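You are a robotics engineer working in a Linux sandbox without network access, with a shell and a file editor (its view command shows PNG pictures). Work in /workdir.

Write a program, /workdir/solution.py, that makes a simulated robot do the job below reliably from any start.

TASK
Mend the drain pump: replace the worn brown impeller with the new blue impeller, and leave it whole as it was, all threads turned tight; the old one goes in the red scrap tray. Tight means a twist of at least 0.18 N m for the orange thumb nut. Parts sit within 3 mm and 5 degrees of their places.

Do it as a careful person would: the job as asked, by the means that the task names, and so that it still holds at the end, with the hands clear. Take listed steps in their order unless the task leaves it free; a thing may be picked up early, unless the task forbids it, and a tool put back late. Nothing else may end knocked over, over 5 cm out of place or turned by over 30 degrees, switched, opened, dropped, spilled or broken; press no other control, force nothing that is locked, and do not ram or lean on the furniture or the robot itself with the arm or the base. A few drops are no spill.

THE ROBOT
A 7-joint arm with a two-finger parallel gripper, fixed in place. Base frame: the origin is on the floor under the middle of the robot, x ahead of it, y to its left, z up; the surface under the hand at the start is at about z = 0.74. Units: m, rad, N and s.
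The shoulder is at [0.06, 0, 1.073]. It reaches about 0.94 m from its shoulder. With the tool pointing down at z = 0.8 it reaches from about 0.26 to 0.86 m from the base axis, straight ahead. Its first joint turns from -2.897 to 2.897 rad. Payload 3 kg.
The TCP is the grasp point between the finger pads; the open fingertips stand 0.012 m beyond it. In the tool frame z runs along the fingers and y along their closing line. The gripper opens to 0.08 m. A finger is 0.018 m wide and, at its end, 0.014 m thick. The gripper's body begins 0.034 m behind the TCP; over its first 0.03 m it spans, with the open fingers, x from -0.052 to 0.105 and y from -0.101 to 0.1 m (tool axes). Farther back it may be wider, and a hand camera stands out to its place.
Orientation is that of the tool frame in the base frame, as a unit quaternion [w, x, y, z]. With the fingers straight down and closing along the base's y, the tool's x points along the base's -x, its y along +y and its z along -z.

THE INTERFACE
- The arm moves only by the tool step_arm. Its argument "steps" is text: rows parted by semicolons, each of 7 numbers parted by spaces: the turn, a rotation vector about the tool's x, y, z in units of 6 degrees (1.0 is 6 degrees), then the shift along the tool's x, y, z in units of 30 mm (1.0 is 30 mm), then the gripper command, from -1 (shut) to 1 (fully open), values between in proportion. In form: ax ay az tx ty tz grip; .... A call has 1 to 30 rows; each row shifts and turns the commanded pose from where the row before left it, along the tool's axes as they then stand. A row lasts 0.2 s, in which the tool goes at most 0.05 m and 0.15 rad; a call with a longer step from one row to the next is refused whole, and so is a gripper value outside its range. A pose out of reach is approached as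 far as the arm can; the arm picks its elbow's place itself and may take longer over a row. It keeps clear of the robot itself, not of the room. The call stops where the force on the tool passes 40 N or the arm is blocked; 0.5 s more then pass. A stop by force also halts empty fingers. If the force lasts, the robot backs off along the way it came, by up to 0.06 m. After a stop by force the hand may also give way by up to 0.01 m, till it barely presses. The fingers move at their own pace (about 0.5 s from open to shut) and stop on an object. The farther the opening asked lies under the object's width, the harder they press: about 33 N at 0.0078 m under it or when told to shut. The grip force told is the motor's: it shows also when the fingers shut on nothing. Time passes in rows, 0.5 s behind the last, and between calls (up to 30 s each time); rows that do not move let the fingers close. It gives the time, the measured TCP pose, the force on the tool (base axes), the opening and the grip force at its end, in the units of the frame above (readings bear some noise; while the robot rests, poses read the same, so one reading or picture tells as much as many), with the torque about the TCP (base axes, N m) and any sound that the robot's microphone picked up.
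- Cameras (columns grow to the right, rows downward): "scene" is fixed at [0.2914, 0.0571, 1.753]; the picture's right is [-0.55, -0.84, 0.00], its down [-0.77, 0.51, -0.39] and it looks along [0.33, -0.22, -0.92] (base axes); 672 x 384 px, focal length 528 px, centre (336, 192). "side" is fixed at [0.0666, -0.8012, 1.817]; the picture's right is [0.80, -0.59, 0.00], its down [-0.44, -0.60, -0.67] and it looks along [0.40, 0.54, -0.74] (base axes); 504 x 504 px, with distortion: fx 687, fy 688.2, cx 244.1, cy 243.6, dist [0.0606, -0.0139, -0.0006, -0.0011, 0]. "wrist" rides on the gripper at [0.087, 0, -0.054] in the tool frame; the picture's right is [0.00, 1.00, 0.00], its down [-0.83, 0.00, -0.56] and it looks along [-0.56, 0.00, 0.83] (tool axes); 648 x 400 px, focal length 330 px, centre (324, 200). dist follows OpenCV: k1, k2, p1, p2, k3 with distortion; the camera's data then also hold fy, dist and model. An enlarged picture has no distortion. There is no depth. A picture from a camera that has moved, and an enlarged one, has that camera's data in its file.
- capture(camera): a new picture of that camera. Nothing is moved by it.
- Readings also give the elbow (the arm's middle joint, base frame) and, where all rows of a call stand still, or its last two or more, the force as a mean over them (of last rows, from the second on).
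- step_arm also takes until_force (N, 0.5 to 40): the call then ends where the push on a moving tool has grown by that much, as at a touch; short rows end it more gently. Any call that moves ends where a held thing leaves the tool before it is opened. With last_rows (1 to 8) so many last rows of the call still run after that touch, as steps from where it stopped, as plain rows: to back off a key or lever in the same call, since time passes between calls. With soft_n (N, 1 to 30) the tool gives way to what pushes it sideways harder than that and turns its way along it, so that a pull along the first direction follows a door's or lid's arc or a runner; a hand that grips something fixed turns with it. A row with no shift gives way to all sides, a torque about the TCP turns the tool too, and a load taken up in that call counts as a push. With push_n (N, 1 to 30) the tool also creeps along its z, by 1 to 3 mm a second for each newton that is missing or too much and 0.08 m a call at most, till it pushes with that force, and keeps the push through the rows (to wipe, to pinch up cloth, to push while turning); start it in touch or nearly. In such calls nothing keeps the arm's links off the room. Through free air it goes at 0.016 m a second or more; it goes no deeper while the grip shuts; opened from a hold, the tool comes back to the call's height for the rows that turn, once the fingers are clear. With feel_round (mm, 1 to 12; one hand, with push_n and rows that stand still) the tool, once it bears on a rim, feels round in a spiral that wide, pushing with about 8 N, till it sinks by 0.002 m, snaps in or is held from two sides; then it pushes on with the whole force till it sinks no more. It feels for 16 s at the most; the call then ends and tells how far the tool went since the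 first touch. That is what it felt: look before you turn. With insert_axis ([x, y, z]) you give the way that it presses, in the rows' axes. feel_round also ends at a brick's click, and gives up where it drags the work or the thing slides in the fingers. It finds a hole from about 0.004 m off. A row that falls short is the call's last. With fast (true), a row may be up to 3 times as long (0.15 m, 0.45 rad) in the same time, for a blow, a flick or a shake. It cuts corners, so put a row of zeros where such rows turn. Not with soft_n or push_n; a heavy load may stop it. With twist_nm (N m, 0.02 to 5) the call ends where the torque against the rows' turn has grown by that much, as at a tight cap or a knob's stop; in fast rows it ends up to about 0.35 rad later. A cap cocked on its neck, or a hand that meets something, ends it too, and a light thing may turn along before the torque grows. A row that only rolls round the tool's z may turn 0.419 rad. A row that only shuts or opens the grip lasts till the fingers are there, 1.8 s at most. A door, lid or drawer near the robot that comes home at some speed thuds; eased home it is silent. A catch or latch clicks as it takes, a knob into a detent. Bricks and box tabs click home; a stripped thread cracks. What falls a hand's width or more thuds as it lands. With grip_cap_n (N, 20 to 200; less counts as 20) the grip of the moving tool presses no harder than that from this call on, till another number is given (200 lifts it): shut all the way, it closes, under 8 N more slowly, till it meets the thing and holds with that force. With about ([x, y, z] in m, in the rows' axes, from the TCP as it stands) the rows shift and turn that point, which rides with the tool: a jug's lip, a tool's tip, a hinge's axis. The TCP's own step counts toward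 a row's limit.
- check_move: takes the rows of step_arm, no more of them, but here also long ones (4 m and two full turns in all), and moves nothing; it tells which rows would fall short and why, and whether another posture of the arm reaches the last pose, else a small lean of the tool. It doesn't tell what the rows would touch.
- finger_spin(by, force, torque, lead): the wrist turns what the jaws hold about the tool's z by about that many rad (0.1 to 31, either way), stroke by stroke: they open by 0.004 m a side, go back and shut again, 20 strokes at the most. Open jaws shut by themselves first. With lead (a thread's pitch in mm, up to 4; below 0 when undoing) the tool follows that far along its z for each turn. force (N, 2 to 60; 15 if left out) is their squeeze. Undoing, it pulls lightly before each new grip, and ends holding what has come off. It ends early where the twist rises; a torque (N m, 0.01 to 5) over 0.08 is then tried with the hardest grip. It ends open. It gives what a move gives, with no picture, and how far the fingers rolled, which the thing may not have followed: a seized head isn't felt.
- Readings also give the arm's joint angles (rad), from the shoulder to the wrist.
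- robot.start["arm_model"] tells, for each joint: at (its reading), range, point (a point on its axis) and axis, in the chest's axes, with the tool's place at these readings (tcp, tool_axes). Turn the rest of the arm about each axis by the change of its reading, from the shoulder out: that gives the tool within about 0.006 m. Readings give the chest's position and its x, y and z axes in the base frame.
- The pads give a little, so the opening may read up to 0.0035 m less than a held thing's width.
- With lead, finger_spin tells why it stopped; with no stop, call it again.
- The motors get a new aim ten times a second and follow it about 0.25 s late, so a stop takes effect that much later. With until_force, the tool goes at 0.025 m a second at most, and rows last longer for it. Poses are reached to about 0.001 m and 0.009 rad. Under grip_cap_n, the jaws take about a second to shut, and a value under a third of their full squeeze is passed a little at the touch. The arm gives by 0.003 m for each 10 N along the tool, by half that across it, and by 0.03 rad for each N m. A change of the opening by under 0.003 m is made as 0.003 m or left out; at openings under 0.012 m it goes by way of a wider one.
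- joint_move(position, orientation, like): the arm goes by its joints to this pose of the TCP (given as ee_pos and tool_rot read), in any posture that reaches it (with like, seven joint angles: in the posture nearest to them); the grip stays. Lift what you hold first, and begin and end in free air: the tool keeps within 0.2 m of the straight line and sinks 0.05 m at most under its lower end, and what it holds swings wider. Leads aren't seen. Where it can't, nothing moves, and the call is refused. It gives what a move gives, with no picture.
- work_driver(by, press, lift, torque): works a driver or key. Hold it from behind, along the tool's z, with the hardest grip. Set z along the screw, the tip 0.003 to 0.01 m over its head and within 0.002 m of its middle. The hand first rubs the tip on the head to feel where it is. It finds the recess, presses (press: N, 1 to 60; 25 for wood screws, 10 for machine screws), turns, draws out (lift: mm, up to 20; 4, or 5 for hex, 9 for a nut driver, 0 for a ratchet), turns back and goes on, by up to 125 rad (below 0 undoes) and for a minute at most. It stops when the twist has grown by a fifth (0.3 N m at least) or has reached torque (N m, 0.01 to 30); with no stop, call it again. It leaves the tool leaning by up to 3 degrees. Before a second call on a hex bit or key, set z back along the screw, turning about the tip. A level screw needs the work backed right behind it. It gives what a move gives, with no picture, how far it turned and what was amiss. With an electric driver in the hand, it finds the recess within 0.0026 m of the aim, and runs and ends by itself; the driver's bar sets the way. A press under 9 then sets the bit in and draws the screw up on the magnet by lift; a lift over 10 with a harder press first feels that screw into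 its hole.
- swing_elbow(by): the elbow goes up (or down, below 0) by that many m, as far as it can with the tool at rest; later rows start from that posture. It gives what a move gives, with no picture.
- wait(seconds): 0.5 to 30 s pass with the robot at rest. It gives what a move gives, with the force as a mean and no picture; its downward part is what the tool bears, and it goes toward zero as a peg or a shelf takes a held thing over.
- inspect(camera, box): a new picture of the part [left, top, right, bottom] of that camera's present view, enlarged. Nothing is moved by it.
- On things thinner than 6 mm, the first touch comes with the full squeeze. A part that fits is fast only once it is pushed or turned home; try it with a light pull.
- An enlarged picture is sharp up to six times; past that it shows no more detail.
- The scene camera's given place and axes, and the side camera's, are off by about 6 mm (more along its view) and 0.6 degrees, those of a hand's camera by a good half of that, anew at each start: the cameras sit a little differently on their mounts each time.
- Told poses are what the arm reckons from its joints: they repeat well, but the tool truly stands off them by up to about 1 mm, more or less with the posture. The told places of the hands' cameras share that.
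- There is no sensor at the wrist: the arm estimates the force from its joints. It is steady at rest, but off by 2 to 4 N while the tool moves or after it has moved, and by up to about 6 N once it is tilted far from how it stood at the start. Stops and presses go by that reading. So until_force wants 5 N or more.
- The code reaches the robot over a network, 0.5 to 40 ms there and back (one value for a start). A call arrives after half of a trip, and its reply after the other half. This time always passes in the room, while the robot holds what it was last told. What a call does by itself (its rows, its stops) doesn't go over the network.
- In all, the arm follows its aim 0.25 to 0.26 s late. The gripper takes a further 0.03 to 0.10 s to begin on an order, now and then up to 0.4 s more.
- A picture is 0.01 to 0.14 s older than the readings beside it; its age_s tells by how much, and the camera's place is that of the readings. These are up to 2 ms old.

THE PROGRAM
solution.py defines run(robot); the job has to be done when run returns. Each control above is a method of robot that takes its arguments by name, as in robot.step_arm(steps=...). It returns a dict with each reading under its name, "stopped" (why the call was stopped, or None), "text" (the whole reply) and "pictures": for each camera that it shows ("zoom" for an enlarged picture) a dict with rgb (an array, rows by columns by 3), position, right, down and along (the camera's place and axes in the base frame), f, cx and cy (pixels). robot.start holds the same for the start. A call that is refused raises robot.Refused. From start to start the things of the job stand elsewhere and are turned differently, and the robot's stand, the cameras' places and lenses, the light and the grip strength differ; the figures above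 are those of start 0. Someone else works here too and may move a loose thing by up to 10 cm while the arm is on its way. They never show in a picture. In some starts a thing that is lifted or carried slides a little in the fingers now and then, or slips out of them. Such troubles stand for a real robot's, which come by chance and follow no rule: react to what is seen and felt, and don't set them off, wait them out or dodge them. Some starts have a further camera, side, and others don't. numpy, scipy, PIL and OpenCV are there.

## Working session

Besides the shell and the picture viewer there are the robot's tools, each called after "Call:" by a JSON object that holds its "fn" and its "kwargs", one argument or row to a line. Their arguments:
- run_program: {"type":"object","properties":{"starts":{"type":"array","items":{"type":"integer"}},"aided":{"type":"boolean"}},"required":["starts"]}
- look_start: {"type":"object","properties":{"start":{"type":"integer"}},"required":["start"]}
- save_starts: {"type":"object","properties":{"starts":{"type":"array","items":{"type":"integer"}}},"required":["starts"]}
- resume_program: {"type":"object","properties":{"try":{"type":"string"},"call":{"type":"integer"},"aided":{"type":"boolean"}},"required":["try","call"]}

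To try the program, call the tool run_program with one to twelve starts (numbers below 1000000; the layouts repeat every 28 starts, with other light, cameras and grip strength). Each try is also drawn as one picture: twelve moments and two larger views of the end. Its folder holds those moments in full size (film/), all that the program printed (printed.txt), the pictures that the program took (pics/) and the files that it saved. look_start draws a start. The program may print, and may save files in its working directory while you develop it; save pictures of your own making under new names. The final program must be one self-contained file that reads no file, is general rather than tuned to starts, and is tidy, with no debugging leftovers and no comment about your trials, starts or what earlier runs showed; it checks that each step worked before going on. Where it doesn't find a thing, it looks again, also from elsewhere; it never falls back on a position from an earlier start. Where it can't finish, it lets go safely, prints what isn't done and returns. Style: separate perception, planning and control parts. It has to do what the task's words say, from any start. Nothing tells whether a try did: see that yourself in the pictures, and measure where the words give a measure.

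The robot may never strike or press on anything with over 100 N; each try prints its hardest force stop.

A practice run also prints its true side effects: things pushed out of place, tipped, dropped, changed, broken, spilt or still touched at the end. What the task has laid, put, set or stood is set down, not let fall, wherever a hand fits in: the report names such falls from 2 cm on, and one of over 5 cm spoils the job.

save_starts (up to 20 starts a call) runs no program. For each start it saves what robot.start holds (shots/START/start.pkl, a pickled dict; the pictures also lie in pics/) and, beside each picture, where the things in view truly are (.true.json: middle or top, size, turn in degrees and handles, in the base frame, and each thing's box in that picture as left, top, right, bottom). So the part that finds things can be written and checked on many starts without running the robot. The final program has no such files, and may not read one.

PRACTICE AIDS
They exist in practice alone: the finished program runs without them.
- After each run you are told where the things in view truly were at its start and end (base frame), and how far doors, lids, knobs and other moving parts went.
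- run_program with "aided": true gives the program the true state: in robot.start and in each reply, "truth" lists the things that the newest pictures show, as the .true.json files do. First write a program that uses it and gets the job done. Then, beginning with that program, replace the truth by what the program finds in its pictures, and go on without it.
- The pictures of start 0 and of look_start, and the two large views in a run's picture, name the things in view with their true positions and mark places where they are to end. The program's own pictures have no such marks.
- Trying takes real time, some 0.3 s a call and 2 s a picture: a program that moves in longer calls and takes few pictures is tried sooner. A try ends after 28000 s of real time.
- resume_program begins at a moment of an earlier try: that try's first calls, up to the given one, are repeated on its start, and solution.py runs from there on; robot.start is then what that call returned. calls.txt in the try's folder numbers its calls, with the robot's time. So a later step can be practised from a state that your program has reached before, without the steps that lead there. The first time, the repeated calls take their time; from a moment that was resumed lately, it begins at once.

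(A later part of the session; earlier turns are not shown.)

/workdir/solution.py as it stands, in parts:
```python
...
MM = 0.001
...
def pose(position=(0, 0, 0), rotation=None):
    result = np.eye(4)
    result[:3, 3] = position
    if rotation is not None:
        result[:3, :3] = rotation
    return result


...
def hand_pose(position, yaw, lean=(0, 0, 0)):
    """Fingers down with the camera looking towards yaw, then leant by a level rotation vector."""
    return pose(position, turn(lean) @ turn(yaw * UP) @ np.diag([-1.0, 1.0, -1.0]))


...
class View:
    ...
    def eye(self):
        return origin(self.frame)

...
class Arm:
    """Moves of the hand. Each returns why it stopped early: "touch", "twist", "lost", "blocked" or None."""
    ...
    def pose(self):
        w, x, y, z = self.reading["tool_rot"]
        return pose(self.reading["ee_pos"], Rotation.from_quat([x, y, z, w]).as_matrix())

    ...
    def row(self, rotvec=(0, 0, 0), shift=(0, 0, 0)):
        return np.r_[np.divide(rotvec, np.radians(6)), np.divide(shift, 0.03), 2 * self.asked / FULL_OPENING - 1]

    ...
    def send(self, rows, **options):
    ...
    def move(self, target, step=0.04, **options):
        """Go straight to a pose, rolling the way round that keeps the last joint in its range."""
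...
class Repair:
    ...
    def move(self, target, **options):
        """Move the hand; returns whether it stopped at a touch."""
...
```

```bash
cd /workdir/runs && sed -n '/ c208 /,/ c219 /p;/ c240 /,/ c252 /p;/ c365 /,/ c392 /p' 012_start2/log.txt | cut -c1-150 | awk '{$1="";print}'
```

```text
 c208 arm 1 [0.6197, 0.0172, 0.9143] F [1.3, -1.2, 1.5] Mz 0.0 gap 0.0454 0.1 q7 0.738
 c209 arm 2 [0.6198, 0.0172, 0.881] F [1.6, -0.5, 2.0] Mz 0.11 gap 0.0454 0.1 q7 0.796
 c210 arm 1 [0.62, 0.0165, 0.8818] F [1.0, 1.1, 1.1] Mz 0.13 gap 0.0454 0.0 q7 0.794
 c211 arm 8 {'until_force': 8} [0.62, 0.0163, 0.8531] F [0.5, 0.3, 1.9] Mz 0.17 gap 0.0454 0.0 q7 0.831
 c212 arm 1 [0.6193, 0.0171, 0.853] F [1.1, 0.0, 1.5] Mz 0.15 gap 0.0454 0.1 q7 0.833
 c213 arm 1 [0.6198, 0.016, 0.8532] F [0.0, 0.8, 2.4] Mz 0.0 gap 0.0454 0.1 q7 0.838
 c214 arm 1 [0.6201, 0.0172, 0.8532] F [0.2, 0.1, 0.8] Mz 0.13 gap 0.0454 0.2 q7 0.84
 c215 arm 1 [0.6194, 0.017, 0.8533] F [1.5, 1.4, 0.3] Mz 0.06 gap 0.0454 0.1 q7 0.831
 c216 arm 1 [0.6206, 0.0167, 0.8531] F [0.7, 1.6, -0.5] Mz 0.1 gap 0.0454 0.0 q7 0.838
 c217 look 217 f330
 c218 arm 1 [0.6193, 0.0166, 0.8531] F [1.8, 0.2, 0.4] Mz 0.16 gap 0.0454 0.1 q7 0.829
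 c219 arm 1 [0.6201, 0.0176, 0.8532] F [-0.1, 1.2, 0.5] Mz 0.15 gap 0.0454 0.0 q7 0.838
 c240 look 240 f350
 c240 track 21 [620.1 16.4 740.0 y-108.3 t0.0] e0.89 c0.87 0.1s
 c240 PUMP [620.1 16.4 740.0 y-108.3 t0.0] [([0.619, 0.016, 0.79], -108.0, 0)]
 c240 on_seat seal ring [620.4 16.5 811.6 y-108.3 t1.0] e0.96 c0.85 0.1s
 c240 SEAT seal ring -0.39
 c241 arm 1 [0.6199, 0.0168, 0.9147] F [0.2, 0.3, 0.9] Mz 0.01 gap 0.0706 0.1 q7 0.712
 c242 arm 2 [0.6203, 0.0159, 0.8593] F [0.8, 1.1, 1.7] Mz 0.15 gap 0.0706 0.0 q7 0.791
 c243 arm 1 [0.62, 0.0161, 0.8607] F [1.2, 1.0, 1.4] Mz 0.09 gap 0.0706 0.1 q7 0.789
 c244 arm 8 {'until_force': 8} [0.6204, 0.0169, 0.8317] F [1.8, 0.7, 1.4] Mz 0.07 gap 0.0706 0.1 q7 0.824
 c245 arm 1 [0.6203, 0.0169, 0.8318] F [1.8, 0.7, 1.4] Mz 0.08 gap 0.0706 0.0 q7 0.824
 c246 arm 1 [0.6209, 0.0162, 0.8329] F [2.0, 0.7, 1.0] Mz 0.05 gap 0.0706 0.1 q7 0.836
 c247 arm 1 [0.6203, 0.0168, 0.8317] F [0.5, 0.1, 1.3] Mz 0.05 gap 0.0706 0.1 q7 0.831
 c248 arm 1 [0.6203, 0.0168, 0.8318] F [0.5, 0.2, 1.9] Mz 0.15 gap 0.0706 0.1 q7 0.822
 c249 arm 1 [0.6208, 0.0161, 0.8328] F [-0.1, 0.5, 1.0] Mz -0.05 gap 0.0706 0.1 q7 0.829
 c250 look 250 f330
 c251 arm 1 [0.621, 0.0159, 0.8318] F [0.7, 1.1, -0.2] Mz 0.04 gap 0.0706 0.0 q7 0.827
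 c252 arm 1 [0.6208, 0.016, 0.832] F [0.1, 0.1, 1.7] Mz 0.09 gap 0.0706 0.0 q7 0.829
 c365 arm 5 [0.62, 0.0154, 0.9149] F [1.4, -0.5, 0.3] Mz 0.18 gap 0.0536 2.5 q7 0.677
 c366 arm 1 [0.6195, 0.017, 0.9152] F [1.7, 0.2, 0.1] Mz 0.11 gap 0.0536 2.2 q7 0.674
 c367 look 367 f330
 c367 in_fingers 2 [621.1 17.5 894.4 y-108.6 t0.6] e0.96 c0.97 0.0s
 c367 LOAD seal ring [-1.57 1.01 0.3 ] tilt [-0.4 0.1] [([0.62, 0.018, 0.902], -108.0, 0)]
 c367 track 19 [619.9 16.5 740.0 y-108.3 t0.0] e0.89 c1.00 0.1s
 c367 PUMP [619.9 16.5 740.0 y-108.3 t0.0] [([0.619, 0.017, 0.79], -108.0, 0)]
 c368 arm 5 [0.6186, 0.0159, 0.8516] F [1.7, -0.5, 2.4] Mz 0.29 gap 0.0536 3.0 q7 0.766
 c369 arm 1 [0.6188, 0.0157, 0.8516] F [0.5, -1.4, 0.4] Mz 0.15 gap 0.0536 3.5 q7 0.757
 c370 arm 1 [0.6181, 0.0171, 0.852] F [0.8, 0.6, 0.9] Mz 0.2 gap 0.0536 2.3 q7 0.766
 c371 arm 1 [0.6182, 0.0152, 0.8517] F [0.6, -0.1, 1.3] Mz 0.07 gap 0.0536 2.4 q7 0.756
 c372 arm 1 [0.6183, 0.0154, 0.8516] F [1.6, 0.2, 0.4] Mz 0.09 gap 0.0536 2.9 q7 0.756
 c373 arm 1 [0.6185, 0.0168, 0.8528] F [0.5, -0.5, 1.3] Mz 0.12 gap 0.0536 2.7 q7 0.764
 c374 look 374 f330
 c374 in_fingers 2 [620.4 17.2 832.1 y-108.6 t0.2] e0.96 c0.98 0.0s
 c374 LOAD seal ring [-1.61 1.08 0.2 ] tilt [-0.2 0.1] [([0.619, 0.017, 0.84], -108.0, 0)]
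 c374 track 19 [620.3 16.4 740.0 y-108.4 t0.0] e0.88 c0.97 0.1s
 c374 PUMP [620.2 16.4 740.0 y-108.4 t0.0] [([0.619, 0.017, 0.79], -108.0, 0)]
 c375 arm 1 [0.6188, 0.0156, 0.8417] F [0.8, 0.1, 1.4] Mz 0.15 gap 0.0551 8.4 q7 0.782
 c376 arm 1 [0.6182, 0.0162, 0.8432] F [0.7, 0.4, 0.4] Mz 0.01 gap 0.0571 21.5 q7 0.791
 c377 arm 1 [0.6185, 0.0162, 0.8432] F [1.1, 0.8, 1.2] Mz 0.05 gap 0.0572 22.3 q7 0.78
 c378 arm 1 [0.6178, 0.0148, 0.8423] F [1.9, 0.3, -0.1] Mz 0.17 gap 0.0572 22.1 q7 0.778
 c379 arm 1 [0.6186, 0.0164, 0.8422] F [0.2, -0.3, 0.1] Mz 0.13 gap 0.0572 23.1 q7 0.789
 c380 arm 1 [0.6184, 0.0163, 0.843] F [1.6, -0.5, 0.3] Mz 0.11 gap 0.0572 22.3 q7 0.785
 c381 look 381 f330
 c381 in_fingers 2 [619.1 17.0 823.0 y-108.6 t0.8] e0.97 c0.98 0.0s
 c381 LOAD seal ring [-0.72 1.01 -0.55] tilt [-0.8 0. ] [([0.618, 0.017, 0.83], -108.0, 0)]
 c381 track 19 [620.2 16.6 740.0 y-108.1 t0.0] e0.87 c0.99 0.1s
 c381 PUMP [620.2 16.6 740.0 y-108.1 t0.0] [([0.619, 0.017, 0.79], -108.0, 0)]
 c382 arm 1 [0.6199, 0.0158, 0.842] F [1.2, 0.5, 0.3] Mz 0.04 gap 0.0572 23.1 q7 0.777
 c383 arm 1 [0.6186, 0.0155, 0.8417] F [0.4, 1.4, 1.7] Mz 0.16 gap 0.0572 22.4 q7 0.785
 c384 arm 1 [0.6205, 0.0161, 0.8419] F [1.5, -0.1, 0.7] Mz 0.28 gap 0.0572 22.8 q7 0.785
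 c385 arm 1 [0.6194, 0.0156, 0.8417] F [0.9, -0.7, 0.9] Mz 0.14 gap 0.0572 22.5 q7 0.777
 c386 arm 1 [0.6195, 0.0159, 0.8426] F [0.0, 0.3, 1.0] Mz 0.12 gap 0.0572 22.5 q7 0.782
 c387 arm 9 {'until_force': 5} [0.6197, 0.0155, 0.8365] F [0.4, 0.0, 2.4] Mz 0.13 gap 0.0572 22.5 q7 0.791 STOP stopped in row 6: the force
 c388 arm 1 [0.6195, 0.0158, 0.8397] F [1.2, 0.1, 1.4] Mz 0.17 gap 0.0572 22.3 q7 0.785
 c389 arm 7 {'until_force': 5} [0.6197, 0.0159, 0.8359] F [-0.6, 1.0, 1.8] Mz 0.2 gap 0.0572 23.1 q7 0.787 STOP stopped in row 5: the force
 c390 arm 1 [0.6192, 0.0158, 0.8418] F [0.2, -0.7, 0.5] Mz -0.21 gap 0.0572 23.0 q7 0.778
 c390 !! SETBACK in insert the seal ring did not go down on its seat [([0.619, 0.016, 0.829], -108.0, 1)]
 c390 > back_off seal ring
 c391 arm 3 [0.6193, 0.0156, 0.8962] F [0.7, 0.4, 0.7] Mz -0.03 gap 0.0524 2.9 q7 0.691 STOP stopped in row 3: the held thing left the tool
 c392 look 392 f330
```

```bash
cd /workdir/runs && sed -n '/ c238 /,/ c245 /p' 012_start1/log.txt | cut -c1-190 | awk '{$1="";print}'; sed -n '/ c316 /,/ c321 /p' 012_start8/log.txt | cut -c1-190 | awk '{$1="";print}';  sed -n '/ c254 /,/ c261 /p' 012_start2/log.txt | cut -c1-190 | awk '{$1="";print}'
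```

```text
 c238 arm 1 [0.3499, 0.6064, 0.832] F [-1.7, 0.1, 0.2] Mz 0.01 gap 0.0694 0.1 q7 0.372
 c239 arm 1 [0.3507, 0.607, 0.8323] F [-1.2, 0.1, 0.7] Mz -0.09 gap 0.0694 0.0 q7 0.365
 c240 arm 1 [0.3504, 0.6065, 0.8322] F [-1.5, 1.1, 0.2] Mz -0.08 gap 0.0694 0.1 q7 0.37
 c240 > take seal ring
 c241 arm 1 {'grip_cap_n': 200} [0.351, 0.6062, 0.8321] F [-1.5, 1.0, 0.6] Mz -0.04 gap 0.0572 20.1 q7 0.37
 c241 > draw_off seal ring
 c242 arm 5 {'until_force': 7} [0.3505, 0.6066, 0.8397] F [-1.7, -0.2, -0.8] Mz -0.26 gap 0.0572 20.1 q7 0.367
 c243 arm 3 [0.3511, 0.6058, 0.8601] F [-0.8, 0.1, -1.3] Mz -0.18 gap 0.0629 0.0 q7 0.356 STOP stopped in row 3: the held thing left the tool; the commanded pose is
 c244 look 244 f330
 c244 in_fingers 2 [350.7 606.9 831.5 y-21.6 t27.5] e0.54 c0.55 0.1s
 c244 !! SETBACK in see_load the seal ring is not in the fingers [([0.35, 0.605, 0.819], -22.0, 0)]
 c244 > back_off
 c245 arm 1 [0.351, 0.6057, 0.8598] F [-1.6, 0.3, -0.5] Mz -0.24 gap 0.071 0.0 q7 0.354
 c316 arm 5 {'until_force': 7} [0.2403, 0.701, 0.8392] F [-1.3, 1.8, 0.2] Mz -0.03 gap 0.0571 24.6 q7 -0.756
 c317 arm 2 [0.2384, 0.7007, 0.8589] F [-0.2, 1.0, 0.9] Mz -0.08 gap 0.0505 6.6 q7 -0.759 STOP stopped in row 2: the held thing left the tool; the commanded pose is
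 c318 look 318 f330
 c318 in_fingers 2 [236.6 702.9 836.7 y47.2 t1.5] e0.87 c0.92 0.0s
 c318 LOAD seal ring [-2.28 -0.38 1.75] tilt [1.1 0.2] [([0.238, 0.701, 0.839], 48.0, 0)]
 c319 arm 1 [0.2393, 0.7012, 0.8592] F [-0.5, 0.1, 0.6] Mz 0.0 gap 0.0526 0.1 q7 -0.761
 c320 arm 2 [0.2396, 0.7012, 0.9153] F [0.8, 1.4, 0.4] Mz -0.05 gap 0.0526 0.0 q7 -0.782
 c321 look 321 f330
 c254 arm 1 {'grip_cap_n': 200} [0.6211, 0.0161, 0.8322] F [-2.5, -1.4, 1.8] Mz 0.01 gap 0.0572 22.8 q7 0.819
 c254 > draw_off seal ring
 c255 arm 5 {'until_force': 7} [0.6212, 0.0172, 0.84] F [0.7, 0.0, -0.7] Mz -0.03 gap 0.0572 22.4 q7 0.81
 c256 arm 3 [0.6214, 0.0161, 0.8603] F [0.9, -0.5, 0.0] Mz -0.06 gap 0.0522 3.5 q7 0.777 STOP stopped in row 3: the held thing left the tool; the commanded pose is
 c257 look 257 f330
 c257 in_fingers 2 [621.0 16.9 839.3 y-108.4 t0.3] e0.95 c0.96 0.0s
 c257 LOAD seal ring [0.59 0.68 0.53] tilt [-0. 0.2] [([0.62, 0.017, 0.847], -108.0, 0)]
 c258 arm 1 [0.6215, 0.0162, 0.8599] F [1.5, 0.3, -0.1] Mz -0.06 gap 0.0524 3.1 q7 0.778
 c259 arm 2 [0.621, 0.0164, 0.9149] F [1.4, 0.1, -0.3] Mz -0.03 gap 0.0524 3.7 q7 0.693
 c260 look 260 f330
 c260 in_fingers 2 [621.1 17.0 893.7 y-108.4 t0.2] e0.94 c0.98 0.0s
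 c260 LOAD seal ring [0.08 0.66 0.68] tilt [0.1 0.3] [([0.619, 0.017, 0.902], -108.0, 0)]
 c260 > set_down seal ring
 c261 arm 5 [0.6735, -0.1747, 0.9146] F [0.9, 1.5, 1.0] Mz 0.1 gap 0.0524 3.8 q7 0.644
```

```bash
cd /workdir/runs && sed -n '/ c612 /,/ c668 /p' 012_start2/log.txt | cut -c1-190 | awk '{$1="";print}' | sed -E "s/'grip_cap_n': /cap/; s/stopped in row/row/"
```

```text
 c612 arm 11 {'twist_nm': 0.3} [0.6085, 0.0677, 0.854] F [0.5, -0.8, 1.4] Mz 0.1 gap 0.0252 22.8 q7 1.255
 c613 arm 16 {cap28} [0.6085, 0.0672, 0.854] F [-0.1, -0.6, 1.1] Mz 0.22 gap 0.0236 23.2 q7 -2.684
 c614 arm 11 {'twist_nm': 0.3} [0.6081, 0.0679, 0.8531] F [-3.2, 0.9, 0.8] Mz 0.15 gap 0.0236 23.4 q7 1.459
 c615 arm 16 {cap28} [0.6081, 0.0671, 0.8538] F [1.3, -0.4, 3.7] Mz 0.09 gap 0.0248 22.2 q7 -2.693
 c616 arm 11 {'twist_nm': 0.3} [0.6081, 0.0677, 0.853] F [-1.5, 2.6, 3.6] Mz 0.21 gap 0.0248 23.2 q7 1.461
 c617 arm 16 {cap28} [0.6085, 0.067, 0.8529] F [-0.5, 0.6, 3.6] Mz 0.11 gap 0.0252 24.4 q7 -2.69
 c618 arm 11 {'twist_nm': 0.3} [0.6081, 0.068, 0.852] F [-0.4, 1.3, 3.5] Mz 0.09 gap 0.0252 24.1 q7 1.459
 c619 arm 16 {cap28} [0.6084, 0.0669, 0.852] F [0.4, -0.4, 2.5] Mz 0.08 gap 0.0245 22.9 q7 -2.7
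 c620 arm 11 {'twist_nm': 0.3} [0.6082, 0.0682, 0.851] F [-1.0, 0.5, 0.6] Mz 0.0 gap 0.0236 20.2 q7 1.468
 c621 arm 16 {cap28} [0.6084, 0.067, 0.8507] F [2.1, -1.2, 1.4] Mz 0.06 gap 0.0248 22.5 q7 -2.716
 c622 arm 11 {'twist_nm': 0.3} [0.6084, 0.068, 0.8502] F [-2.3, -0.1, 2.3] Mz -0.04 gap 0.0247 22.2 q7 1.459
 c623 arm 16 {cap28} [0.6084, 0.0671, 0.8506] F [0.5, 0.2, 1.8] Mz 0.05 gap 0.0252 24.8 q7 -2.712
 c624 arm 23 {'twist_nm': 0.3} [0.6083, 0.0681, 0.8496] F [-3.6, 2.7, 1.6] Mz 0.23 gap 0.0252 24.7 q7 1.464
 c625 arm 16 {cap28} [0.6085, 0.0671, 0.8499] F [0.2, -0.6, 1.5] Mz 0.09 gap 0.0247 22.9 q7 -2.714
 c626 arm 23 {'twist_nm': 0.3} [0.6073, 0.0675, 0.8497] F [-0.2, -0.5, 2.2] Mz 0.13 gap 0.0236 22.0 q7 -0.677 STOP row 12: the torque grew by the amount asked; the comma
 c627 arm 1 [0.6073, 0.0675, 0.8497] F [0.7, -1.3, 2.1] Mz 0.14 gap 0.0337 0.0 q7 -0.677
 c628 arm 11 {cap28} [0.6078, 0.0677, 0.8496] F [6.0, 0.0, 0.7] Mz 0.11 gap 0.0236 23.4 q7 -2.817
 c629 arm 23 {'twist_nm': 0.3} [0.6079, 0.0677, 0.8494] F [-0.1, 0.0, 1.0] Mz 0.25 gap 0.0236 23.7 q7 -1.504 STOP row 8: the torque grew by the amount asked; the command
 c630 arm 1 [0.6078, 0.0676, 0.8493] F [-0.3, -0.5, 1.0] Mz 0.09 gap 0.0337 0.1 q7 -1.506
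 c631 arm 9 {cap28} [0.6075, 0.0676, 0.8494] F [0.0, -0.9, 1.8] Mz 0.1 gap 0.0239 25.2 q7 -2.882
 c632 arm 23 {'twist_nm': 0.3} [0.6076, 0.0678, 0.8493] F [2.3, -0.4, 1.2] Mz 0.12 gap 0.0236 24.5 q7 -2.255 STOP row 5: the torque grew by the amount asked; the command
 c633 arm 1 [0.6076, 0.0678, 0.8493] F [1.0, 0.4, 1.3] Mz 0.09 gap 0.0337 0.1 q7 -2.255
 c634 arm 7 {cap28} [0.6077, 0.0675, 0.8491] F [-1.5, -0.5, 4.9] Mz 0.38 gap 0.0236 25.8 q7 -2.962
 c635 arm 23 {'twist_nm': 0.3} [0.6078, 0.0679, 0.8497] F [0.3, 0.5, 1.3] Mz 0.18 gap 0.0245 22.7 q7 1.206
 c636 arm 16 {cap28} [0.6081, 0.068, 0.8495] F [-0.2, -0.6, 2.1] Mz -0.02 gap 0.0243 22.6 q7 -2.724
 c637 arm 23 {'twist_nm': 0.3} [0.608, 0.0681, 0.8494] F [-0.1, -0.9, 2.0] Mz 0.3 gap 0.0243 23.1 q7 -2.487 STOP row 3: the torque grew by the amount asked; the commande
 c638 arm 1 [0.608, 0.0681, 0.8494] F [-0.7, -1.1, 0.4] Mz 0.21 gap 0.0331 0.0 q7 -2.48
 c639 arm 7 {cap28} [0.6077, 0.0684, 0.8493] F [0.1, -1.5, 1.1] Mz 0.07 gap 0.0252 22.5 q7 -2.99
 c640 arm 23 {'twist_nm': 0.3} [0.6079, 0.0683, 0.8495] F [0.8, -0.2, 0.6] Mz 0.21 gap 0.0238 21.6 q7 -2.543 STOP row 3: the torque grew by the amount asked; the command
 c641 arm 1 [0.6079, 0.0683, 0.8494] F [0.6, 0.1, 0.7] Mz 0.06 gap 0.0328 0.1 q7 -2.543
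 c642 arm 7 {cap28} [0.6078, 0.0684, 0.8493] F [-0.3, -1.3, 2.9] Mz 0.05 gap 0.0252 25.2 q7 -2.985
 c643 arm 23 {'twist_nm': 0.3} [0.6081, 0.0682, 0.8494] F [1.1, -0.5, 0.4] Mz -0.04 gap 0.025 20.6 q7 -2.784 STOP row 2: the torque grew by the amount asked; the command
 c644 arm 1 [0.6081, 0.0682, 0.8494] F [0.1, -0.6, 0.6] Mz 0.18 gap 0.0329 0.1 q7 -2.793
 c645 arm 6 {cap28} [0.6082, 0.0682, 0.8492] F [0.6, -1.1, 2.2] Mz 0.39 gap 0.0252 23.7 q7 -3.014
 c646 arm 23 {'twist_nm': 0.3} [0.608, 0.0682, 0.8501] F [-1.6, -0.3, 4.6] Mz 0.25 gap 0.0241 21.3 q7 1.171
 c647 arm 16 {cap28} [0.608, 0.0692, 0.8495] F [1.4, -0.5, 1.3] Mz 0.11 gap 0.0245 26.1 q7 -2.752
 c648 arm 23 {'twist_nm': 0.3} [0.6081, 0.0693, 0.8495] F [0.0, -0.8, 2.6] Mz 0.14 gap 0.0238 18.4 q7 -2.546 STOP row 3: the torque grew by the amount asked; the command
 c649 arm 1 [0.6081, 0.0693, 0.8495] F [0.1, -1.6, 1.8] Mz 0.18 gap 0.0328 0.0 q7 -2.539
 c650 arm 7 {cap28} [0.6082, 0.0693, 0.8495] F [0.2, -0.6, 1.8] Mz 0.2 gap 0.0252 23.3 q7 -2.988
 c651 arm 23 {'twist_nm': 0.3} [0.6082, 0.0693, 0.8496] F [1.0, -0.9, 1.7] Mz 0.08 gap 0.025 22.8 q7 -2.36 STOP row 5: the torque grew by the amount asked; the commanded
 c652 arm 1 [0.6082, 0.0693, 0.8495] F [0.2, -0.4, 1.7] Mz 0.13 gap 0.0331 0.1 q7 -2.36
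 c652 !! SETBACK in screw_down the nut does not get tight [([0.668, 0.002, 0.839], -10.0, 0), ([0.608, 0.069, 0.84], -75.0, 0), ([0.583, -0.163, 0.748], 26.0, 0)]
 c652 > back_off
 c653 arm 1 [0.6082, 0.0693, 0.8496] F [0.2, -0.4, 1.7] Mz 0.14 gap 0.041 0.1 q7 -2.36
 c654 arm 3 [0.6076, 0.0696, 0.9149] F [0.0, -0.7, 1.3] Mz 0.14 gap 0.041 0.1 q7 -2.271
 c654 > fasten thumb nut
 c654 > screw_down thumb nut
 c654 > reach_fitted thumb nut
 c655 arm 24 [0.6102, 0.0672, 0.9154] F [0.1, -0.5, 1.4] Mz 0.11 gap 0.041 0.2 q7 0.709
 c656 arm 1 [0.6096, 0.068, 0.9142] F [0.8, -1.6, 2.4] Mz 0.15 gap 0.041 0.1 q7 0.714
 c657 look 657 f450
 c657 track 31 [619.2 19.0 740.0 y-108.5 t0.0] e0.80 c0.77 0.6s
 c657 PUMP [619.2 18.9 740.0 y-108.4 t0.0] [([0.618, 0.019, 0.79], -108.0, 0)]
 c657 on_seat thumb nut [608.8 69.9 831.5 y-108.4 t0.1] e0.97 c0.92 0.1s
 c657 SEAT thumb nut -0.5
 c658 arm 1 [0.6096, 0.0677, 0.9143] F [1.3, -1.3, 2.5] Mz 0.13 gap 0.034 0.0 q7 0.721
 c659 arm 2 [0.6091, 0.0695, 0.8776] F [1.3, 0.7, 1.9] Mz 0.28 gap 0.034 0.0 q7 0.695
 c660 arm 1 [0.6091, 0.07, 0.8778] F [0.8, -0.3, 1.0] Mz 0.28 gap 0.034 0.0 q7 0.702
 c661 arm 8 {'until_force': 8} [0.6089, 0.0699, 0.8497] F [0.7, -0.2, 3.0] Mz 0.31 gap 0.034 0.0 q7 0.681
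 c662 look 662 f330
 c663 arm 1 [0.609, 0.0701, 0.8494] F [2.0, 0.1, 2.7] Mz 0.21 gap 0.034 0.0 q7 0.679
 c664 arm 1 [0.6096, 0.0693, 0.8493] F [0.6, 0.2, 0.4] Mz 0.06 gap 0.034 0.1 q7 0.682
 c665 arm 1 [0.6092, 0.0691, 0.8493] F [0.9, 0.5, 1.2] Mz -0.02 gap 0.034 0.0 q7 0.677
 c666 arm 1 [0.609, 0.0695, 0.8501] F [1.5, -0.5, 0.8] Mz -0.01 gap 0.034 0.1 q7 0.686
 c667 arm 1 [0.609, 0.0693, 0.8494] F [0.5, -0.4, 1.8] Mz -0.01 gap 0.034 0.0 q7 0.677
 c668 arm 15 {cap28} [0.6089, 0.0688, 0.8499] F [-2.9, -2.4, 3.0] Mz 0.11 gap 0.0245 25.7 q7 -2.81
```

```bash
cd /workdir && cat src/[a-e]_*.py > solution.py && cat >> solution.py <<'EOF'
def run(robot):
    arm=Arm(robot); log=open('log.txt','w')
    def p(tag):
        r=arm.reading; log.write('%s %s %s %s %s\n'%(tag,np.round((np.array(r['ee_pos'])-[0.6,0.1,0.92])*1000,1),r['joint angles'],r['ft_force'],r['moment'][2])); log.flush()
    T=hand_pose([0.6,0.1,0.92],0.4)
    arm.move(T); p('go'); arm.move(T); p('go')
    def sh(v,n0=0,n=1,**k):
        v=arm.pose[:3,:3].T@np.array(v)*MM
        arm.send([arm.row(shift=v/n)]*n+[arm.row()]*n0,**k)
    for i in range(4): sh([0,0,0]); p('zero')
    for i in range(2): sh([0,0,0],5); p('zero6')
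    for ax in range(3):
        for s in (1,-1):
            for i in range(10): sh(np.eye(3)[ax]*0.25*s); p('step%d%+d'%(ax,s))
    for n0 in (0,3):
        for i in range(5): sh([0,0,5],n0); p('up%d'%n0); sh([0,0,-5],n0); p('down%d'%n0)
    for i in range(5): sh([0,0,5],0,5); p('slowup'); sh([0,0,-5],0,5); p('slowdown')
    for i in range(3): arm.reading=robot.wait(seconds=2); p('wait')
    log.write(arm.reading['text'])
EOF
python3 -m py_compile solution.py; grep -h "cap_n': 28" runs/012_start18/log.txt | awk '{print $(NF-2)}' | head -12 | xargs
```

```text
26.1 24.0 24.9 24.8 24.0 24.1 24.2 24.4 23.8 24.2 24.2 24.2
```

Call:
{"fn": "run_program", "kwargs": {
  "starts": [0,2],
  "aided": true
}}

```text
start 0: the program ran to its end; ended at 94 s after 101 calls; force stops 0; side effects: none; picture: runs/013_start0/film.png
truly, at the start (base frame, m): pump body middle [0.57, -0.104, 0.79], turned -123.0 degrees; blue impeller middle [0.632, 0.212, 0.761], turned 21.0 degrees; seal ring middle [0.57, -0.104, 0.819], turned -123.0 degrees; pump cover middle [0.581, -0.111, 0.846], turned -123.0 degrees; orange thumb nut middle [0.613, -0.132, 0.84], turned -123.0 degrees; orange thumb nut middle [0.572, -0.052, 0.84], turned -123.0 degrees; orange thumb nut middle [0.523, -0.128, 0.84], turned -123.0 degrees; scrap top [0.632, -0.363, 0.744], turned -113.0 degrees
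truly, at the end (base frame, m): pump body middle [0.57, -0.104, 0.79], turned -123.0 degrees; blue impeller middle [0.632, 0.212, 0.761], turned 21.0 degrees; pump cover middle [0.581, -0.111, 0.846], turned -123.0 degrees; orange thumb nut middle [0.613, -0.132, 0.84], turned -123.0 degrees; orange thumb nut middle [0.572, -0.052, 0.84], turned -123.0 degrees; orange thumb nut middle [0.523, -0.128, 0.84], turned -123.0 degrees; scrap top [0.632, -0.363, 0.744], turned -113.0 degrees; spares tray middle [0.597, 0.213, 0.748], turned -96.0 degrees; pump leaflet middle [0.884, -0.081, 0.873], turned -98.0 degrees; folded blue t-shirt middle [0.885, 0.386, 0.771], turned -89.0 degrees; folded red t-shirt middle [0.895, 0.39, 0.75], turned -91.0 degrees

start 2: the program ran to its end; ended at 97 s after 101 calls; force stops 0; side effects: none; picture: runs/013_start2/film.png
truly, at the start (base frame, m): pump body middle [0.618, 0.017, 0.79], turned -109.0 degrees; blue impeller middle [0.633, 0.237, 0.761], turned 91.0 degrees; seal ring middle [0.618, 0.017, 0.819], turned -109.0 degrees; pump cover middle [0.63, 0.012, 0.846], turned -109.0 degrees; orange thumb nut middle [0.667, 0.0, 0.84], turned -109.0 degrees; orange thumb nut middle [0.607, 0.068, 0.84], turned -109.0 degrees; orange thumb nut middle [0.578, -0.018, 0.84], turned -109.0 degrees; scrap top [0.639, -0.366, 0.744], turned -111.0 degrees
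truly, at the end (base frame, m): pump body middle [0.618, 0.017, 0.79], turned -109.0 degrees; blue impeller middle [0.633, 0.237, 0.761], turned 91.0 degrees; seal ring middle [0.618, 0.017, 0.819], turned -109.0 degrees; pump cover middle [0.63, 0.012, 0.846], turned -109.0 degrees; orange thumb nut middle [0.667, 0.0, 0.84], turned -109.0 degrees; orange thumb nut middle [0.607, 0.068, 0.84], turned -109.0 degrees; orange thumb nut middle [0.578, -0.018, 0.84], turned -109.0 degrees; scrap top [0.639, -0.366, 0.744], turned -111.0 degrees; spares tray middle [0.605, 0.212, 0.748], turned -95.0 degrees; pump leaflet middle [0.868, -0.038, 0.873], turned -88.0 degrees; folded blue t-shirt middle [0.885, 0.386, 0.771], turned -89.0 degrees; folded red t-shirt middle [0.895, 0.39, 0.75], turned -91.0 degrees
```

```bash
cd /workdir && cat runs/013_start2/log.txt | sed -E 's/ +/ /g; s/, / /g' | cut -c1-130
```

```text
go [ 0.3 -0.1 -1.3] [0.262 0.218 -0.079 2.217 0.023 0.707 -0.23] [0.3 -1.0 0.7] 0.16
go [-0.2 -0.4 0.5] [0.26 0.213 -0.079 2.217 0.021 0.712 -0.229] [0.3 -0.9 0.6] 0.04
zero [-0.2 -0.4 0.4] [0.26 0.215 -0.079 2.217 0.021 0.712 -0.229] [0.4 -0.9 0.6] 0.04
zero [-0.2 -0.4 0.4] [0.26 0.213 -0.079 2.217 0.021 0.712 -0.229] [0.3 -0.8 0.5] 0.05
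zero [-0.2 -0.4 0.4] [0.26 0.213 -0.079 2.217 0.021 0.712 -0.229] [0.3 -0.8 0.5] 0.04
zero [-0.2 -0.4 0.4] [0.26 0.213 -0.079 2.217 0.021 0.712 -0.229] [0.3 -0.8 0.6] 0.05
zero6 [-0.2 -0.4 0.4] [0.26 0.213 -0.079 2.217 0.021 0.712 -0.229] [0.4 -0.8 0.6] 0.05
zero6 [-0.2 -0.4 0.4] [0.26 0.213 -0.079 2.217 0.021 0.712 -0.229] [0.3 -0.8 0.6] 0.05
step0+1 [-0.2 -0.4 0.4] [0.26 0.213 -0.079 2.217 0.021 0.712 -0.229] [0.3 -0.9 0.4] 0.06
step0+1 [-0.2 -0.4 0.4] [0.26 0.213 -0.079 2.217 0.021 0.712 -0.229] [0.4 -0.8 0.5] 0.06
step0+1 [0.3 0.1 0.7] [0.26 0.215 -0.079 2.215 0.021 0.714 -0.229] [0.0 0.8 1.2] 0.1
step0+1 [0.3 0. 0.8] [0.26 0.215 -0.079 2.215 0.021 0.714 -0.229] [-0.1 0.8 1.2] 0.09
step0+1 [0.3 0. 0.8] [0.26 0.215 -0.079 2.215 0.021 0.714 -0.229] [0.0 0.8 1.1] 0.09
step0+1 [0.9 0. 0.9] [0.26 0.216 -0.079 2.211 0.021 0.714 -0.229] [-0.1 0.3 1.2] 0.19
step0+1 [ 0.9 -0.1 1. ] [0.26 0.216 -0.079 2.211 0.021 0.714 -0.229] [0.0 0.3 1.2] 0.19
step0+1 [ 0.9 -0.1 1. ] [0.26 0.216 -0.079 2.211 0.021 0.714 -0.229] [0.0 0.4 1.2] 0.19
step0+1 [ 2. -0.2 1.1] [0.26 0.218 -0.079 2.208 0.023 0.716 -0.23] [-0.3 1.0 0.2] 0.09
step0+1 [1.8 0.1 1.2] [0.26 0.218 -0.079 2.208 0.023 0.716 -0.23] [0.0 0.9 0.0] 0.1
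step0-1 [1.8 0. 1.2] [0.26 0.218 -0.079 2.208 0.023 0.716 -0.23] [0.0 0.9 -0.1] 0.1
step0-1 [1.8 0. 1.2] [0.26 0.218 -0.079 2.208 0.023 0.716 -0.23] [-0.1 0.8 0.0] 0.1
step0-1 [1.8 0. 1.2] [0.26 0.218 -0.079 2.208 0.023 0.716 -0.23] [0.0 0.8 0.0] 0.1
step0-1 [ 1.3 -0.3 0.9] [0.26 0.216 -0.079 2.211 0.021 0.714 -0.23] [-0.4 0.4 0.8] 0.18
step0-1 [ 1.3 -0.1 0.8] [0.26 0.216 -0.079 2.211 0.023 0.714 -0.23] [-0.4 0.2 0.8] 0.19
step0-1 [ 1.3 -0.2 0.8] [0.26 0.216 -0.079 2.211 0.023 0.714 -0.23] [-0.4 0.4 0.8] 0.18
step0-1 [ 1.3 -0.1 0.8] [0.26 0.216 -0.079 2.211 0.023 0.714 -0.23] [-0.4 0.4 0.7] 0.18
step0-1 [-0.1 0.2 0.9] [0.262 0.213 -0.077 2.215 0.021 0.714 -0.229] [0.1 -0.1 -0.4] 0.13
step0-1 [-0.1 0.1 0.9] [0.262 0.215 -0.077 2.215 0.021 0.714 -0.229] [0.0 -0.1 -0.4] 0.14
step0-1 [-0.1 0.2 0.9] [0.262 0.213 -0.077 2.215 0.021 0.714 -0.229] [0.0 0.0 -0.5] 0.13
step1+1 [-0.1 0.2 0.9] [0.262 0.213 -0.077 2.215 0.021 0.714 -0.229] [0.1 0.0 -0.5] 0.13
step1+1 [-0.1 0.1 0.9] [0.262 0.213 -0.077 2.215 0.021 0.714 -0.229] [0.0 -0.1 -0.5] 0.14
step1+1 [-0.1 0.1 0.9] [0.262 0.213 -0.077 2.215 0.021 0.714 -0.229] [0.0 -0.1 -0.4] 0.13
step1+1 [-0.1 0.2 0.9] [0.262 0.213 -0.077 2.215 0.021 0.714 -0.229] [0.0 0.0 -0.4] 0.14
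step1+1 [-0.8 1.2 0.9] [0.262 0.213 -0.077 2.217 0.021 0.712 -0.227] [0.2 -0.7 -0.5] 0.07
step1+1 [-0.8 1.1 0.9] [0.262 0.213 -0.077 2.217 0.021 0.712 -0.227] [0.2 -0.7 -0.5] 0.05
step1+1 [0.2 1.6 0.6] [0.262 0.216 -0.077 2.213 0.021 0.714 -0.225] [0.0 -0.7 0.5] 0.04
step1+1 [0.1 1.6 0.7] [0.262 0.215 -0.077 2.213 0.021 0.714 -0.225] [0.0 -0.8 0.6] 0.04
step1+1 [0.1 1.6 0.7] [0.262 0.215 -0.077 2.213 0.021 0.714 -0.225] [-0.1 -0.7 0.6] 0.04
step1+1 [-0.3 2.3 0.9] [0.264 0.215 -0.075 2.215 0.021 0.714 -0.223] [1.0 0.0 0.4] 0.03
step1-1 [-0.3 2.3 1. ] [0.264 0.215 -0.075 2.215 0.021 0.714 -0.223] [1.0 -0.1 0.4] 0.03
step1-1 [0.3 1.4 1. ] [0.262 0.215 -0.077 2.213 0.021 0.714 -0.227] [-0.2 0.3 0.5] -0.01
step1-1 [0.2 1.5 0.9] [0.262 0.215 -0.077 2.213 0.021 0.714 -0.225] [-0.2 0.4 0.4] -0.02
step1-1 [0.2 1.5 1. ] [0.262 0.215 -0.077 2.213 0.021 0.714 -0.225] [-0.3 0.4 0.6] -0.01
step1-1 [0.2 1.5 1. ] [0.262 0.215 -0.077 2.213 0.021 0.714 -0.225] [-0.4 0.4 0.5] -0.01
step1-1 [-1. 1.2 0.9] [0.262 0.213 -0.077 2.217 0.021 0.712 -0.227] [1.5 0.6 0.6] 0.05
step1-1 [-0.1 0. 0.8] [0.26 0.215 -0.077 2.215 0.021 0.714 -0.229] [0.4 1.1 -0.8] 0.05
step1-1 [-0.1 0. 0.8] [0.26 0.213 -0.077 2.215 0.021 0.714 -0.229] [0.4 1.1 -0.7] 0.05
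step1-1 [-0.1 0. 0.8] [0.26 0.213 -0.077 2.215 0.021 0.714 -0.229] [0.5 1.2 -0.7] 0.05
step1-1 [-0.1 0. 0.8] [0.26 0.213 -0.077 2.215 0.021 0.714 -0.229] [0.5 1.1 -0.8] 0.05
step2+1 [-0.1 0.1 0.8] [0.26 0.213 -0.077 2.215 0.021 0.714 -0.229] [0.5 1.1 -0.7] 0.04
step2+1 [-0.1 0. 0.8] [0.26 0.213 -0.077 2.215 0.021 0.714 -0.229] [0.4 1.1 -0.8] 0.05
step2+1 [-0.1 0.1 2. ] [0.26 0.211 -0.077 2.215 0.021 0.716 -0.229] [0.5 0.8 -0.5] -0.04
step2+1 [-0.2 0. 1.9] [0.26 0.211 -0.077 2.215 0.021 0.716 -0.229] [0.5 0.9 -0.5] -0.05
step2+1 [-0.2 0. 1.9] [0.26 0.211 -0.077 2.215 0.021 0.716 -0.229] [0.6 0.8 -0.5] -0.04
step2+1 [-0.2 0. 1.9] [0.26 0.211 -0.077 2.215 0.021 0.716 -0.229] [0.5 0.9 -0.5] -0.05
step2+1 [-0.2 0. 1.9] [0.26 0.211 -0.077 2.215 0.021 0.716 -0.229] [0.5 0.9 -0.5] -0.05
step2+1 [-0.2 0.2 3.1] [0.26 0.209 -0.077 2.215 0.021 0.717 -0.229] [-0.3 -1.0 -0.4] -0.03
step2+1 [-0.2 0.2 2.9] [0.26 0.209 -0.077 2.215 0.021 0.717 -0.229] [-0.3 -1.0 -0.4] -0.03
step2+1 [-0.2 0.2 2.9] [0.26 0.209 -0.077 2.215 0.021 0.717 -0.229] [-0.3 -1.0 -0.5] -0.03
step2-1 [-0.2 0.3 2.9] [0.26 0.209 -0.077 2.215 0.021 0.717 -0.229] [-0.3 -1.0 -0.4] -0.03
step2-1 [-0.2 0.2 2.9] [0.26 0.209 -0.077 2.215 0.021 0.717 -0.229] [-0.3 -1.0 -0.4] -0.03
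step2-1 [-0.2 0.2 2.9] [0.26 0.209 -0.077 2.215 0.021 0.717 -0.229] [-0.4 -1.0 -0.3] -0.03
step2-1 [-0.1 0.3 1.5] [0.26 0.213 -0.077 2.215 0.021 0.716 -0.229] [1.1 -0.7 0.8] 0.13
step2-1 [-0.1 0.3 1.7] [0.26 0.211 -0.077 2.215 0.021 0.716 -0.229] [1.1 -0.7 0.8] 0.13
step2-1 [-0.1 0.3 1.7] [0.26 0.211 -0.077 2.215 0.021 0.716 -0.229] [1.1 -0.7 0.8] 0.12
step2-1 [-0.1 0.3 1.7] [0.26 0.211 -0.077 2.215 0.021 0.716 -0.229] [1.0 -0.7 0.8] 0.12
step2-1 [-0.1 0.3 1.7] [0.26 0.211 -0.077 2.215 0.021 0.716 -0.229] [1.1 -0.7 0.8] 0.13
step2-1 [-0.3 0.3 0.8] [0.26 0.215 -0.077 2.215 0.021 0.714 -0.229] [0.6 -0.3 0.2] 0.13
step2-1 [-0.3 0.3 1. ] [0.26 0.213 -0.077 2.215 0.021 0.714 -0.229] [0.6 -0.3 0.2] 0.12
up0 [-0.2 0.4 6.7] [0.26 0.202 -0.077 2.213 0.019 0.726 -0.227] [-0.9 -0.9 -1.0] 0.01
down0 [-0.3 0.3 0.7] [0.26 0.215 -0.077 2.215 0.021 0.714 -0.229] [-0.2 0.6 0.6] 0.2
up0 [-0.1 0.3 6.3] [0.26 0.204 -0.077 2.213 0.019 0.724 -0.227] [0.4 0.6 0.1] -0.07
down0 [-0.1 0.1 0.5] [0.26 0.215 -0.075 2.215 0.021 0.714 -0.229] [-0.3 -0.5 1.7] 0.28
up0 [-0.2 0.2 6.1] [0.26 0.204 -0.077 2.213 0.019 0.724 -0.227] [-0.6 0.2 -0.7] -0.1
down0 [0.1 0.3 0.8] [0.258 0.215 -0.075 2.215 0.021 0.714 -0.227] [-0.2 -0.1 1.6] 0.17
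up0 [-0.4 0.2 5.9] [0.258 0.204 -0.075 2.213 0.019 0.724 -0.227] [0.4 -0.1 -0.2] 0.02
down0 [-0.8 -0.4 0.8] [0.258 0.213 -0.075 2.218 0.021 0.712 -0.229] [0.9 0.8 1.5] 0.28
up0 [-0.2 0.1 6.2] [0.258 0.204 -0.075 2.213 0.019 0.724 -0.227] [0.3 0.1 -0.4] -0.04
down0 [-0.4 0. 1.2] [0.258 0.213 -0.075 2.217 0.021 0.714 -0.227] [0.5 0.3 1.1] 0.13
up3 [-0.5 0. 6.3] [0.258 0.202 -0.075 2.215 0.019 0.724 -0.227] [0.2 0.3 -0.2] 0.26
down3 [-0.4 0.3 1.2] [0.257 0.213 -0.073 2.217 0.019 0.714 -0.227] [1.0 -0.4 1.4] 0.2
up3 [-0.5 0.1 5.6] [0.257 0.204 -0.073 2.215 0.019 0.724 -0.227] [-0.2 0.3 -0.5] 0.05
down3 [-0.1 0.2 1.1] [0.257 0.213 -0.073 2.215 0.019 0.714 -0.227] [0.5 0.5 0.7] 0.15
up3 [-0.2 0.1 6.2] [0.257 0.204 -0.073 2.213 0.019 0.724 -0.227] [-0.6 0.2 -1.2] -0.09
down3 [-0.2 0.1 1.3] [0.257 0.213 -0.073 2.215 0.019 0.714 -0.227] [0.6 0.7 0.7] 0.25
up3 [-0.1 0.3 5.5] [0.257 0.204 -0.073 2.213 0.019 0.724 -0.227] [0.2 -0.5 -0.8] 0.01
down3 [0. 0.2 0.7] [0.257 0.215 -0.072 2.215 0.019 0.712 -0.227] [0.0 1.1 2.0] 0.08
up3 [-0.1 0.5 5.8] [0.257 0.204 -0.072 2.213 0.019 0.724 -0.227] [0.5 0.9 -0.5] -0.05
down3 [0. 0.3 1.2] [0.255 0.213 -0.072 2.215 0.019 0.714 -0.227] [1.2 0.5 1.0] 0.27
slowup [-0.1 0.5 6. ] [0.255 0.204 -0.072 2.213 0.017 0.724 -0.225] [1.2 0.5 0.5] 0.22
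slowdown [-0.3 0.3 1. ] [0.255 0.213 -0.072 2.215 0.019 0.714 -0.227] [0.6 0.5 0.7] 0.24
slowup [ 0.4 -0.4 5.6] [0.255 0.206 -0.072 2.213 0.019 0.724 -0.227] [0.2 -0.1 -0.1] -0.01
slowdown [ 0.3 -0.4 1.2] [0.253 0.215 -0.072 2.215 0.019 0.714 -0.229] [0.5 0.3 0.6] 0.23
slowup [ 0.2 -0.1 6. ] [0.253 0.206 -0.072 2.211 0.017 0.724 -0.227] [0.9 0.1 0.2] 0.1
slowdown [ 0.2 -0.1 1.1] [0.253 0.215 -0.07 2.215 0.019 0.714 -0.227] [-0.2 0.6 1.4] 0.29
slowup [0.2 0.1 6. ] [0.253 0.204 -0.07 2.211 0.017 0.726 -0.227] [0.9 0.6 -0.7] 0.06
slowdown [0.2 0. 0.8] [0.253 0.215 -0.07 2.215 0.019 0.714 -0.227] [0.5 0.4 0.9] 0.17
slowup [0.1 0.2 5.7] [0.253 0.206 -0.07 2.213 0.017 0.724 -0.225] [1.1 0.4 0.6] -0.08
slowdown [-0.4 0.2 0.9] [0.253 0.213 -0.07 2.215 0.019 0.714 -0.227] [-0.5 -0.8 0.8] 0.07
wait [-0.4 0.2 1. ] [0.253 0.213 -0.07 2.215 0.019 0.714 -0.227] [-0.6 -0.9 0.8] 0.07
wait [-0.4 0.2 1. ] [0.253 0.213 -0.07 2.215 0.019 0.714 -0.227] [-0.6 -0.9 0.7] 0.06
wait [-0.4 0.2 1. ] [0.253 0.213 -0.07 2.215 0.019 0.714 -0.227] [-0.6 -0.9 0.7] 0.06
t: 96.8
ee_pos: [0.5996 0.1002 0.921]
tool_rot: [0.0 -0.198 0.98 -0.001]
ft_force: [-0.6 -0.9 0.7]
mean force: [-0.58 -0.87 0.7]
moment: [-0.01 -0.13 0.06]
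finger_gap: 0.0799
grip_force: 0.1
joint angles: [0.253 0.213 -0.07 2.215 0.019 0.714 -0.227]
elbow: [0.2038 0.031 1.364]
chest position: [0.0001 0.0001 1.073]
chest axes: [[1.0 0.0 0.0] [0.0 1.0 0.0] [0.0 0.0 1.0]]
```

```bash
cd /workdir/runs && sed -n '/ c309 /,/ c336 /p' 012_start23/log.txt | cut -c1-170 | awk '{$1="";print}' | grep -v 'LOAD\|in_fing'; sed -n '/ c97 /,/ c101 /p' 012_start9/log.txt | cut -c1-170
```

```text
 c309 arm 10 [0.5473, -0.4228, 0.9736] F [0.8, 1.6, 1.1] Mz 0.05 gap 0.0129 42.6 q7 -0.562
 c310 arm 1 [0.5456, -0.4234, 0.9753] F [0.6, 0.9, 1.1] Mz 0.11 gap 0.0129 42.9 q7 -0.552
 c311 look 311 f330
 c311 > set_down worn impeller
 c312 arm 5 [0.5584, -0.4364, 0.9755] F [0.6, 1.2, 0.7] Mz 0.13 gap 0.0129 43.2 q7 -0.298
 c313 arm 3 [0.5593, -0.4369, 0.9728] F [0.2, 0.5, 0.9] Mz 0.19 gap 0.0129 43.4 q7 -0.288
 c314 arm 3 [0.5611, -0.4372, 0.9629] F [0.1, 1.6, 0.6] Mz 0.19 gap 0.0129 43.0 q7 -0.25
 c315 look 315 f330
 c316 arm 6 [0.5625, -0.4374, 0.9519] F [0.7, 0.5, -0.3] Mz 0.2 gap 0.0129 42.9 q7 -0.236
 c317 arm 30 {'until_force': 5} [0.5647, -0.4365, 0.9297] F [0.6, 1.2, 0.9] Mz 0.32 gap 0.0129 43.3 q7 -0.223
 c318 arm 30 {'until_force': 5} [0.5666, -0.437, 0.9103] F [0.6, 0.1, 1.6] Mz 0.19 gap 0.0129 43.0 q7 -0.201
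 c319 arm 30 {'until_force': 5} [0.5707, -0.4358, 0.8684] F [1.3, 1.0, 1.3] Mz 0.01 gap 0.0129 42.9 q7 -0.161
 c320 arm 28 {'until_force': 5} [0.575, -0.4345, 0.8287] F [1.7, 0.7, 1.6] Mz 0.29 gap 0.0129 42.8 q7 -0.115
 c320 !! SETBACK in set_down the worn impeller met something on its way down [([0.576, -0.436, 0.812], -162.0, 1)]
 c320 > back_off worn impeller
 c321 arm 3 [0.5756, -0.4338, 0.9153] F [-0.2, 0.6, 0.4] Mz 0.06 gap 0.0129 43.5 q7 -0.106
 c321 > scrap worn impeller
 c322 look 322 f330
 c322 > find_tray worn impeller
 c323 arm 2 [0.5752, -0.4337, 0.9255] F [-0.1, 0.5, 0.6] Mz 0.0 gap 0.0129 43.0 q7 -0.101
 c324 arm 4 [0.5462, -0.428, 0.9754] F [2.4, 0.5, -0.4] Mz 0.07 gap 0.0129 43.7 q7 -0.642
 c325 arm 1 [0.5453, -0.4282, 0.9752] F [2.2, 0.7, -0.5] Mz 0.11 gap 0.0129 43.4 q7 -0.646
 c326 look 326 f330
 c326 > set_down worn impeller
 c327 arm 5 [0.5582, -0.4378, 0.9755] F [0.1, -0.8, 0.7] Mz 0.05 gap 0.0129 42.8 q7 -0.325
 c328 arm 3 [0.5597, -0.4375, 0.9707] F [0.8, 0.0, 1.1] Mz 0.07 gap 0.0129 42.9 q7 -0.293
 c329 arm 3 [0.5613, -0.4378, 0.9673] F [1.0, 0.2, 1.6] Mz 0.12 gap 0.0129 43.4 q7 -0.274
 c330 look 330 f330
 c331 arm 6 [0.564, -0.4371, 0.9487] F [1.1, 0.2, -0.3] Mz 0.07 gap 0.0129 43.2 q7 -0.253
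 c332 arm 30 {'until_force': 5} [0.5658, -0.4366, 0.9342] F [1.1, 0.8, 0.9] Mz 0.25 gap 0.0129 42.6 q7 -0.246
 c333 arm 30 {'until_force': 5} [0.5696, -0.4356, 0.9056] F [1.3, 0.3, -0.4] Mz 0.26 gap 0.0129 42.5 q7 -0.206
 c334 arm 30 {'until_force': 5} [0.5745, -0.4335, 0.8641] F [0.0, 1.4, 0.4] Mz 0.27 gap 0.0129 43.4 q7 -0.169
 c335 arm 26 {'until_force': 5} [0.5762, -0.4322, 0.829] F [1.0, 1.2, 0.7] Mz 0.24 gap 0.0129 42.9 q7 -0.119
 c335 !! SETBACK in set_down the worn impeller met something on its way down [([0.577, -0.433, 0.812], -162.0, 0)]
 c335 > back_off worn impeller
 c336 arm 3 [0.5758, -0.4324, 0.9148] F [0.2, -0.1, -1.2] Mz -0.04 gap 0.0129 42.9 q7 -0.115
 166.6 c97     arm 3  [0.2615, 0.4357, 0.9146] F [0.4, -0.2, -0.8] Mz 0.07 gap 0.0331 0.1 q7 -0.798 
 169.3 c98     arm 11  [0.1566, 0.5578, 0.9148] F [0.1, 0.3, 1.5] Mz 0.09 gap 0.0331 0.1 q7 1.08 
 170.1 c99     arm 1  [0.1563, 0.5575, 0.9148] F [-1.0, 0.3, 0.7] Mz 0.07 gap 0.0331 0.2 q7 1.061 
 170.1 c100    look 100 f416
 170.1 c100     track 31 [185.5 600.6 740.0 y26.4 t0.0] e0.78 c0.88 0.5s
 170.1 c100    PUMP [185.6 601.1 740.0 y26.2 t0.0] [([0.185, 0.601, 0.79], 26.0, 0)]
 170.1 c100     on_seat thumb nut [156.7 557.8 830.8 y26.2 t0.3] e0.92 c0.33 0.1s
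 170.1 c100    SEAT thumb nut None
 170.1 c100 !! SETBACK in reach_fitted the thumb nut is not on its seat [([0.26, 0.435, 0.748], 83.0, 0), ([0.156, 0.558, 0.84], 26.0, 0), ([0.237, 0.598, 0.84], 26.0, 0)
 170.1 c100 > back_off 
 171.8 c101     arm 1  [0.1563, 0.5577, 0.9149] F [-0.9, 0.4, 0.7] Mz 0.06 gap 0.041 0.1 q7 1.061 
```

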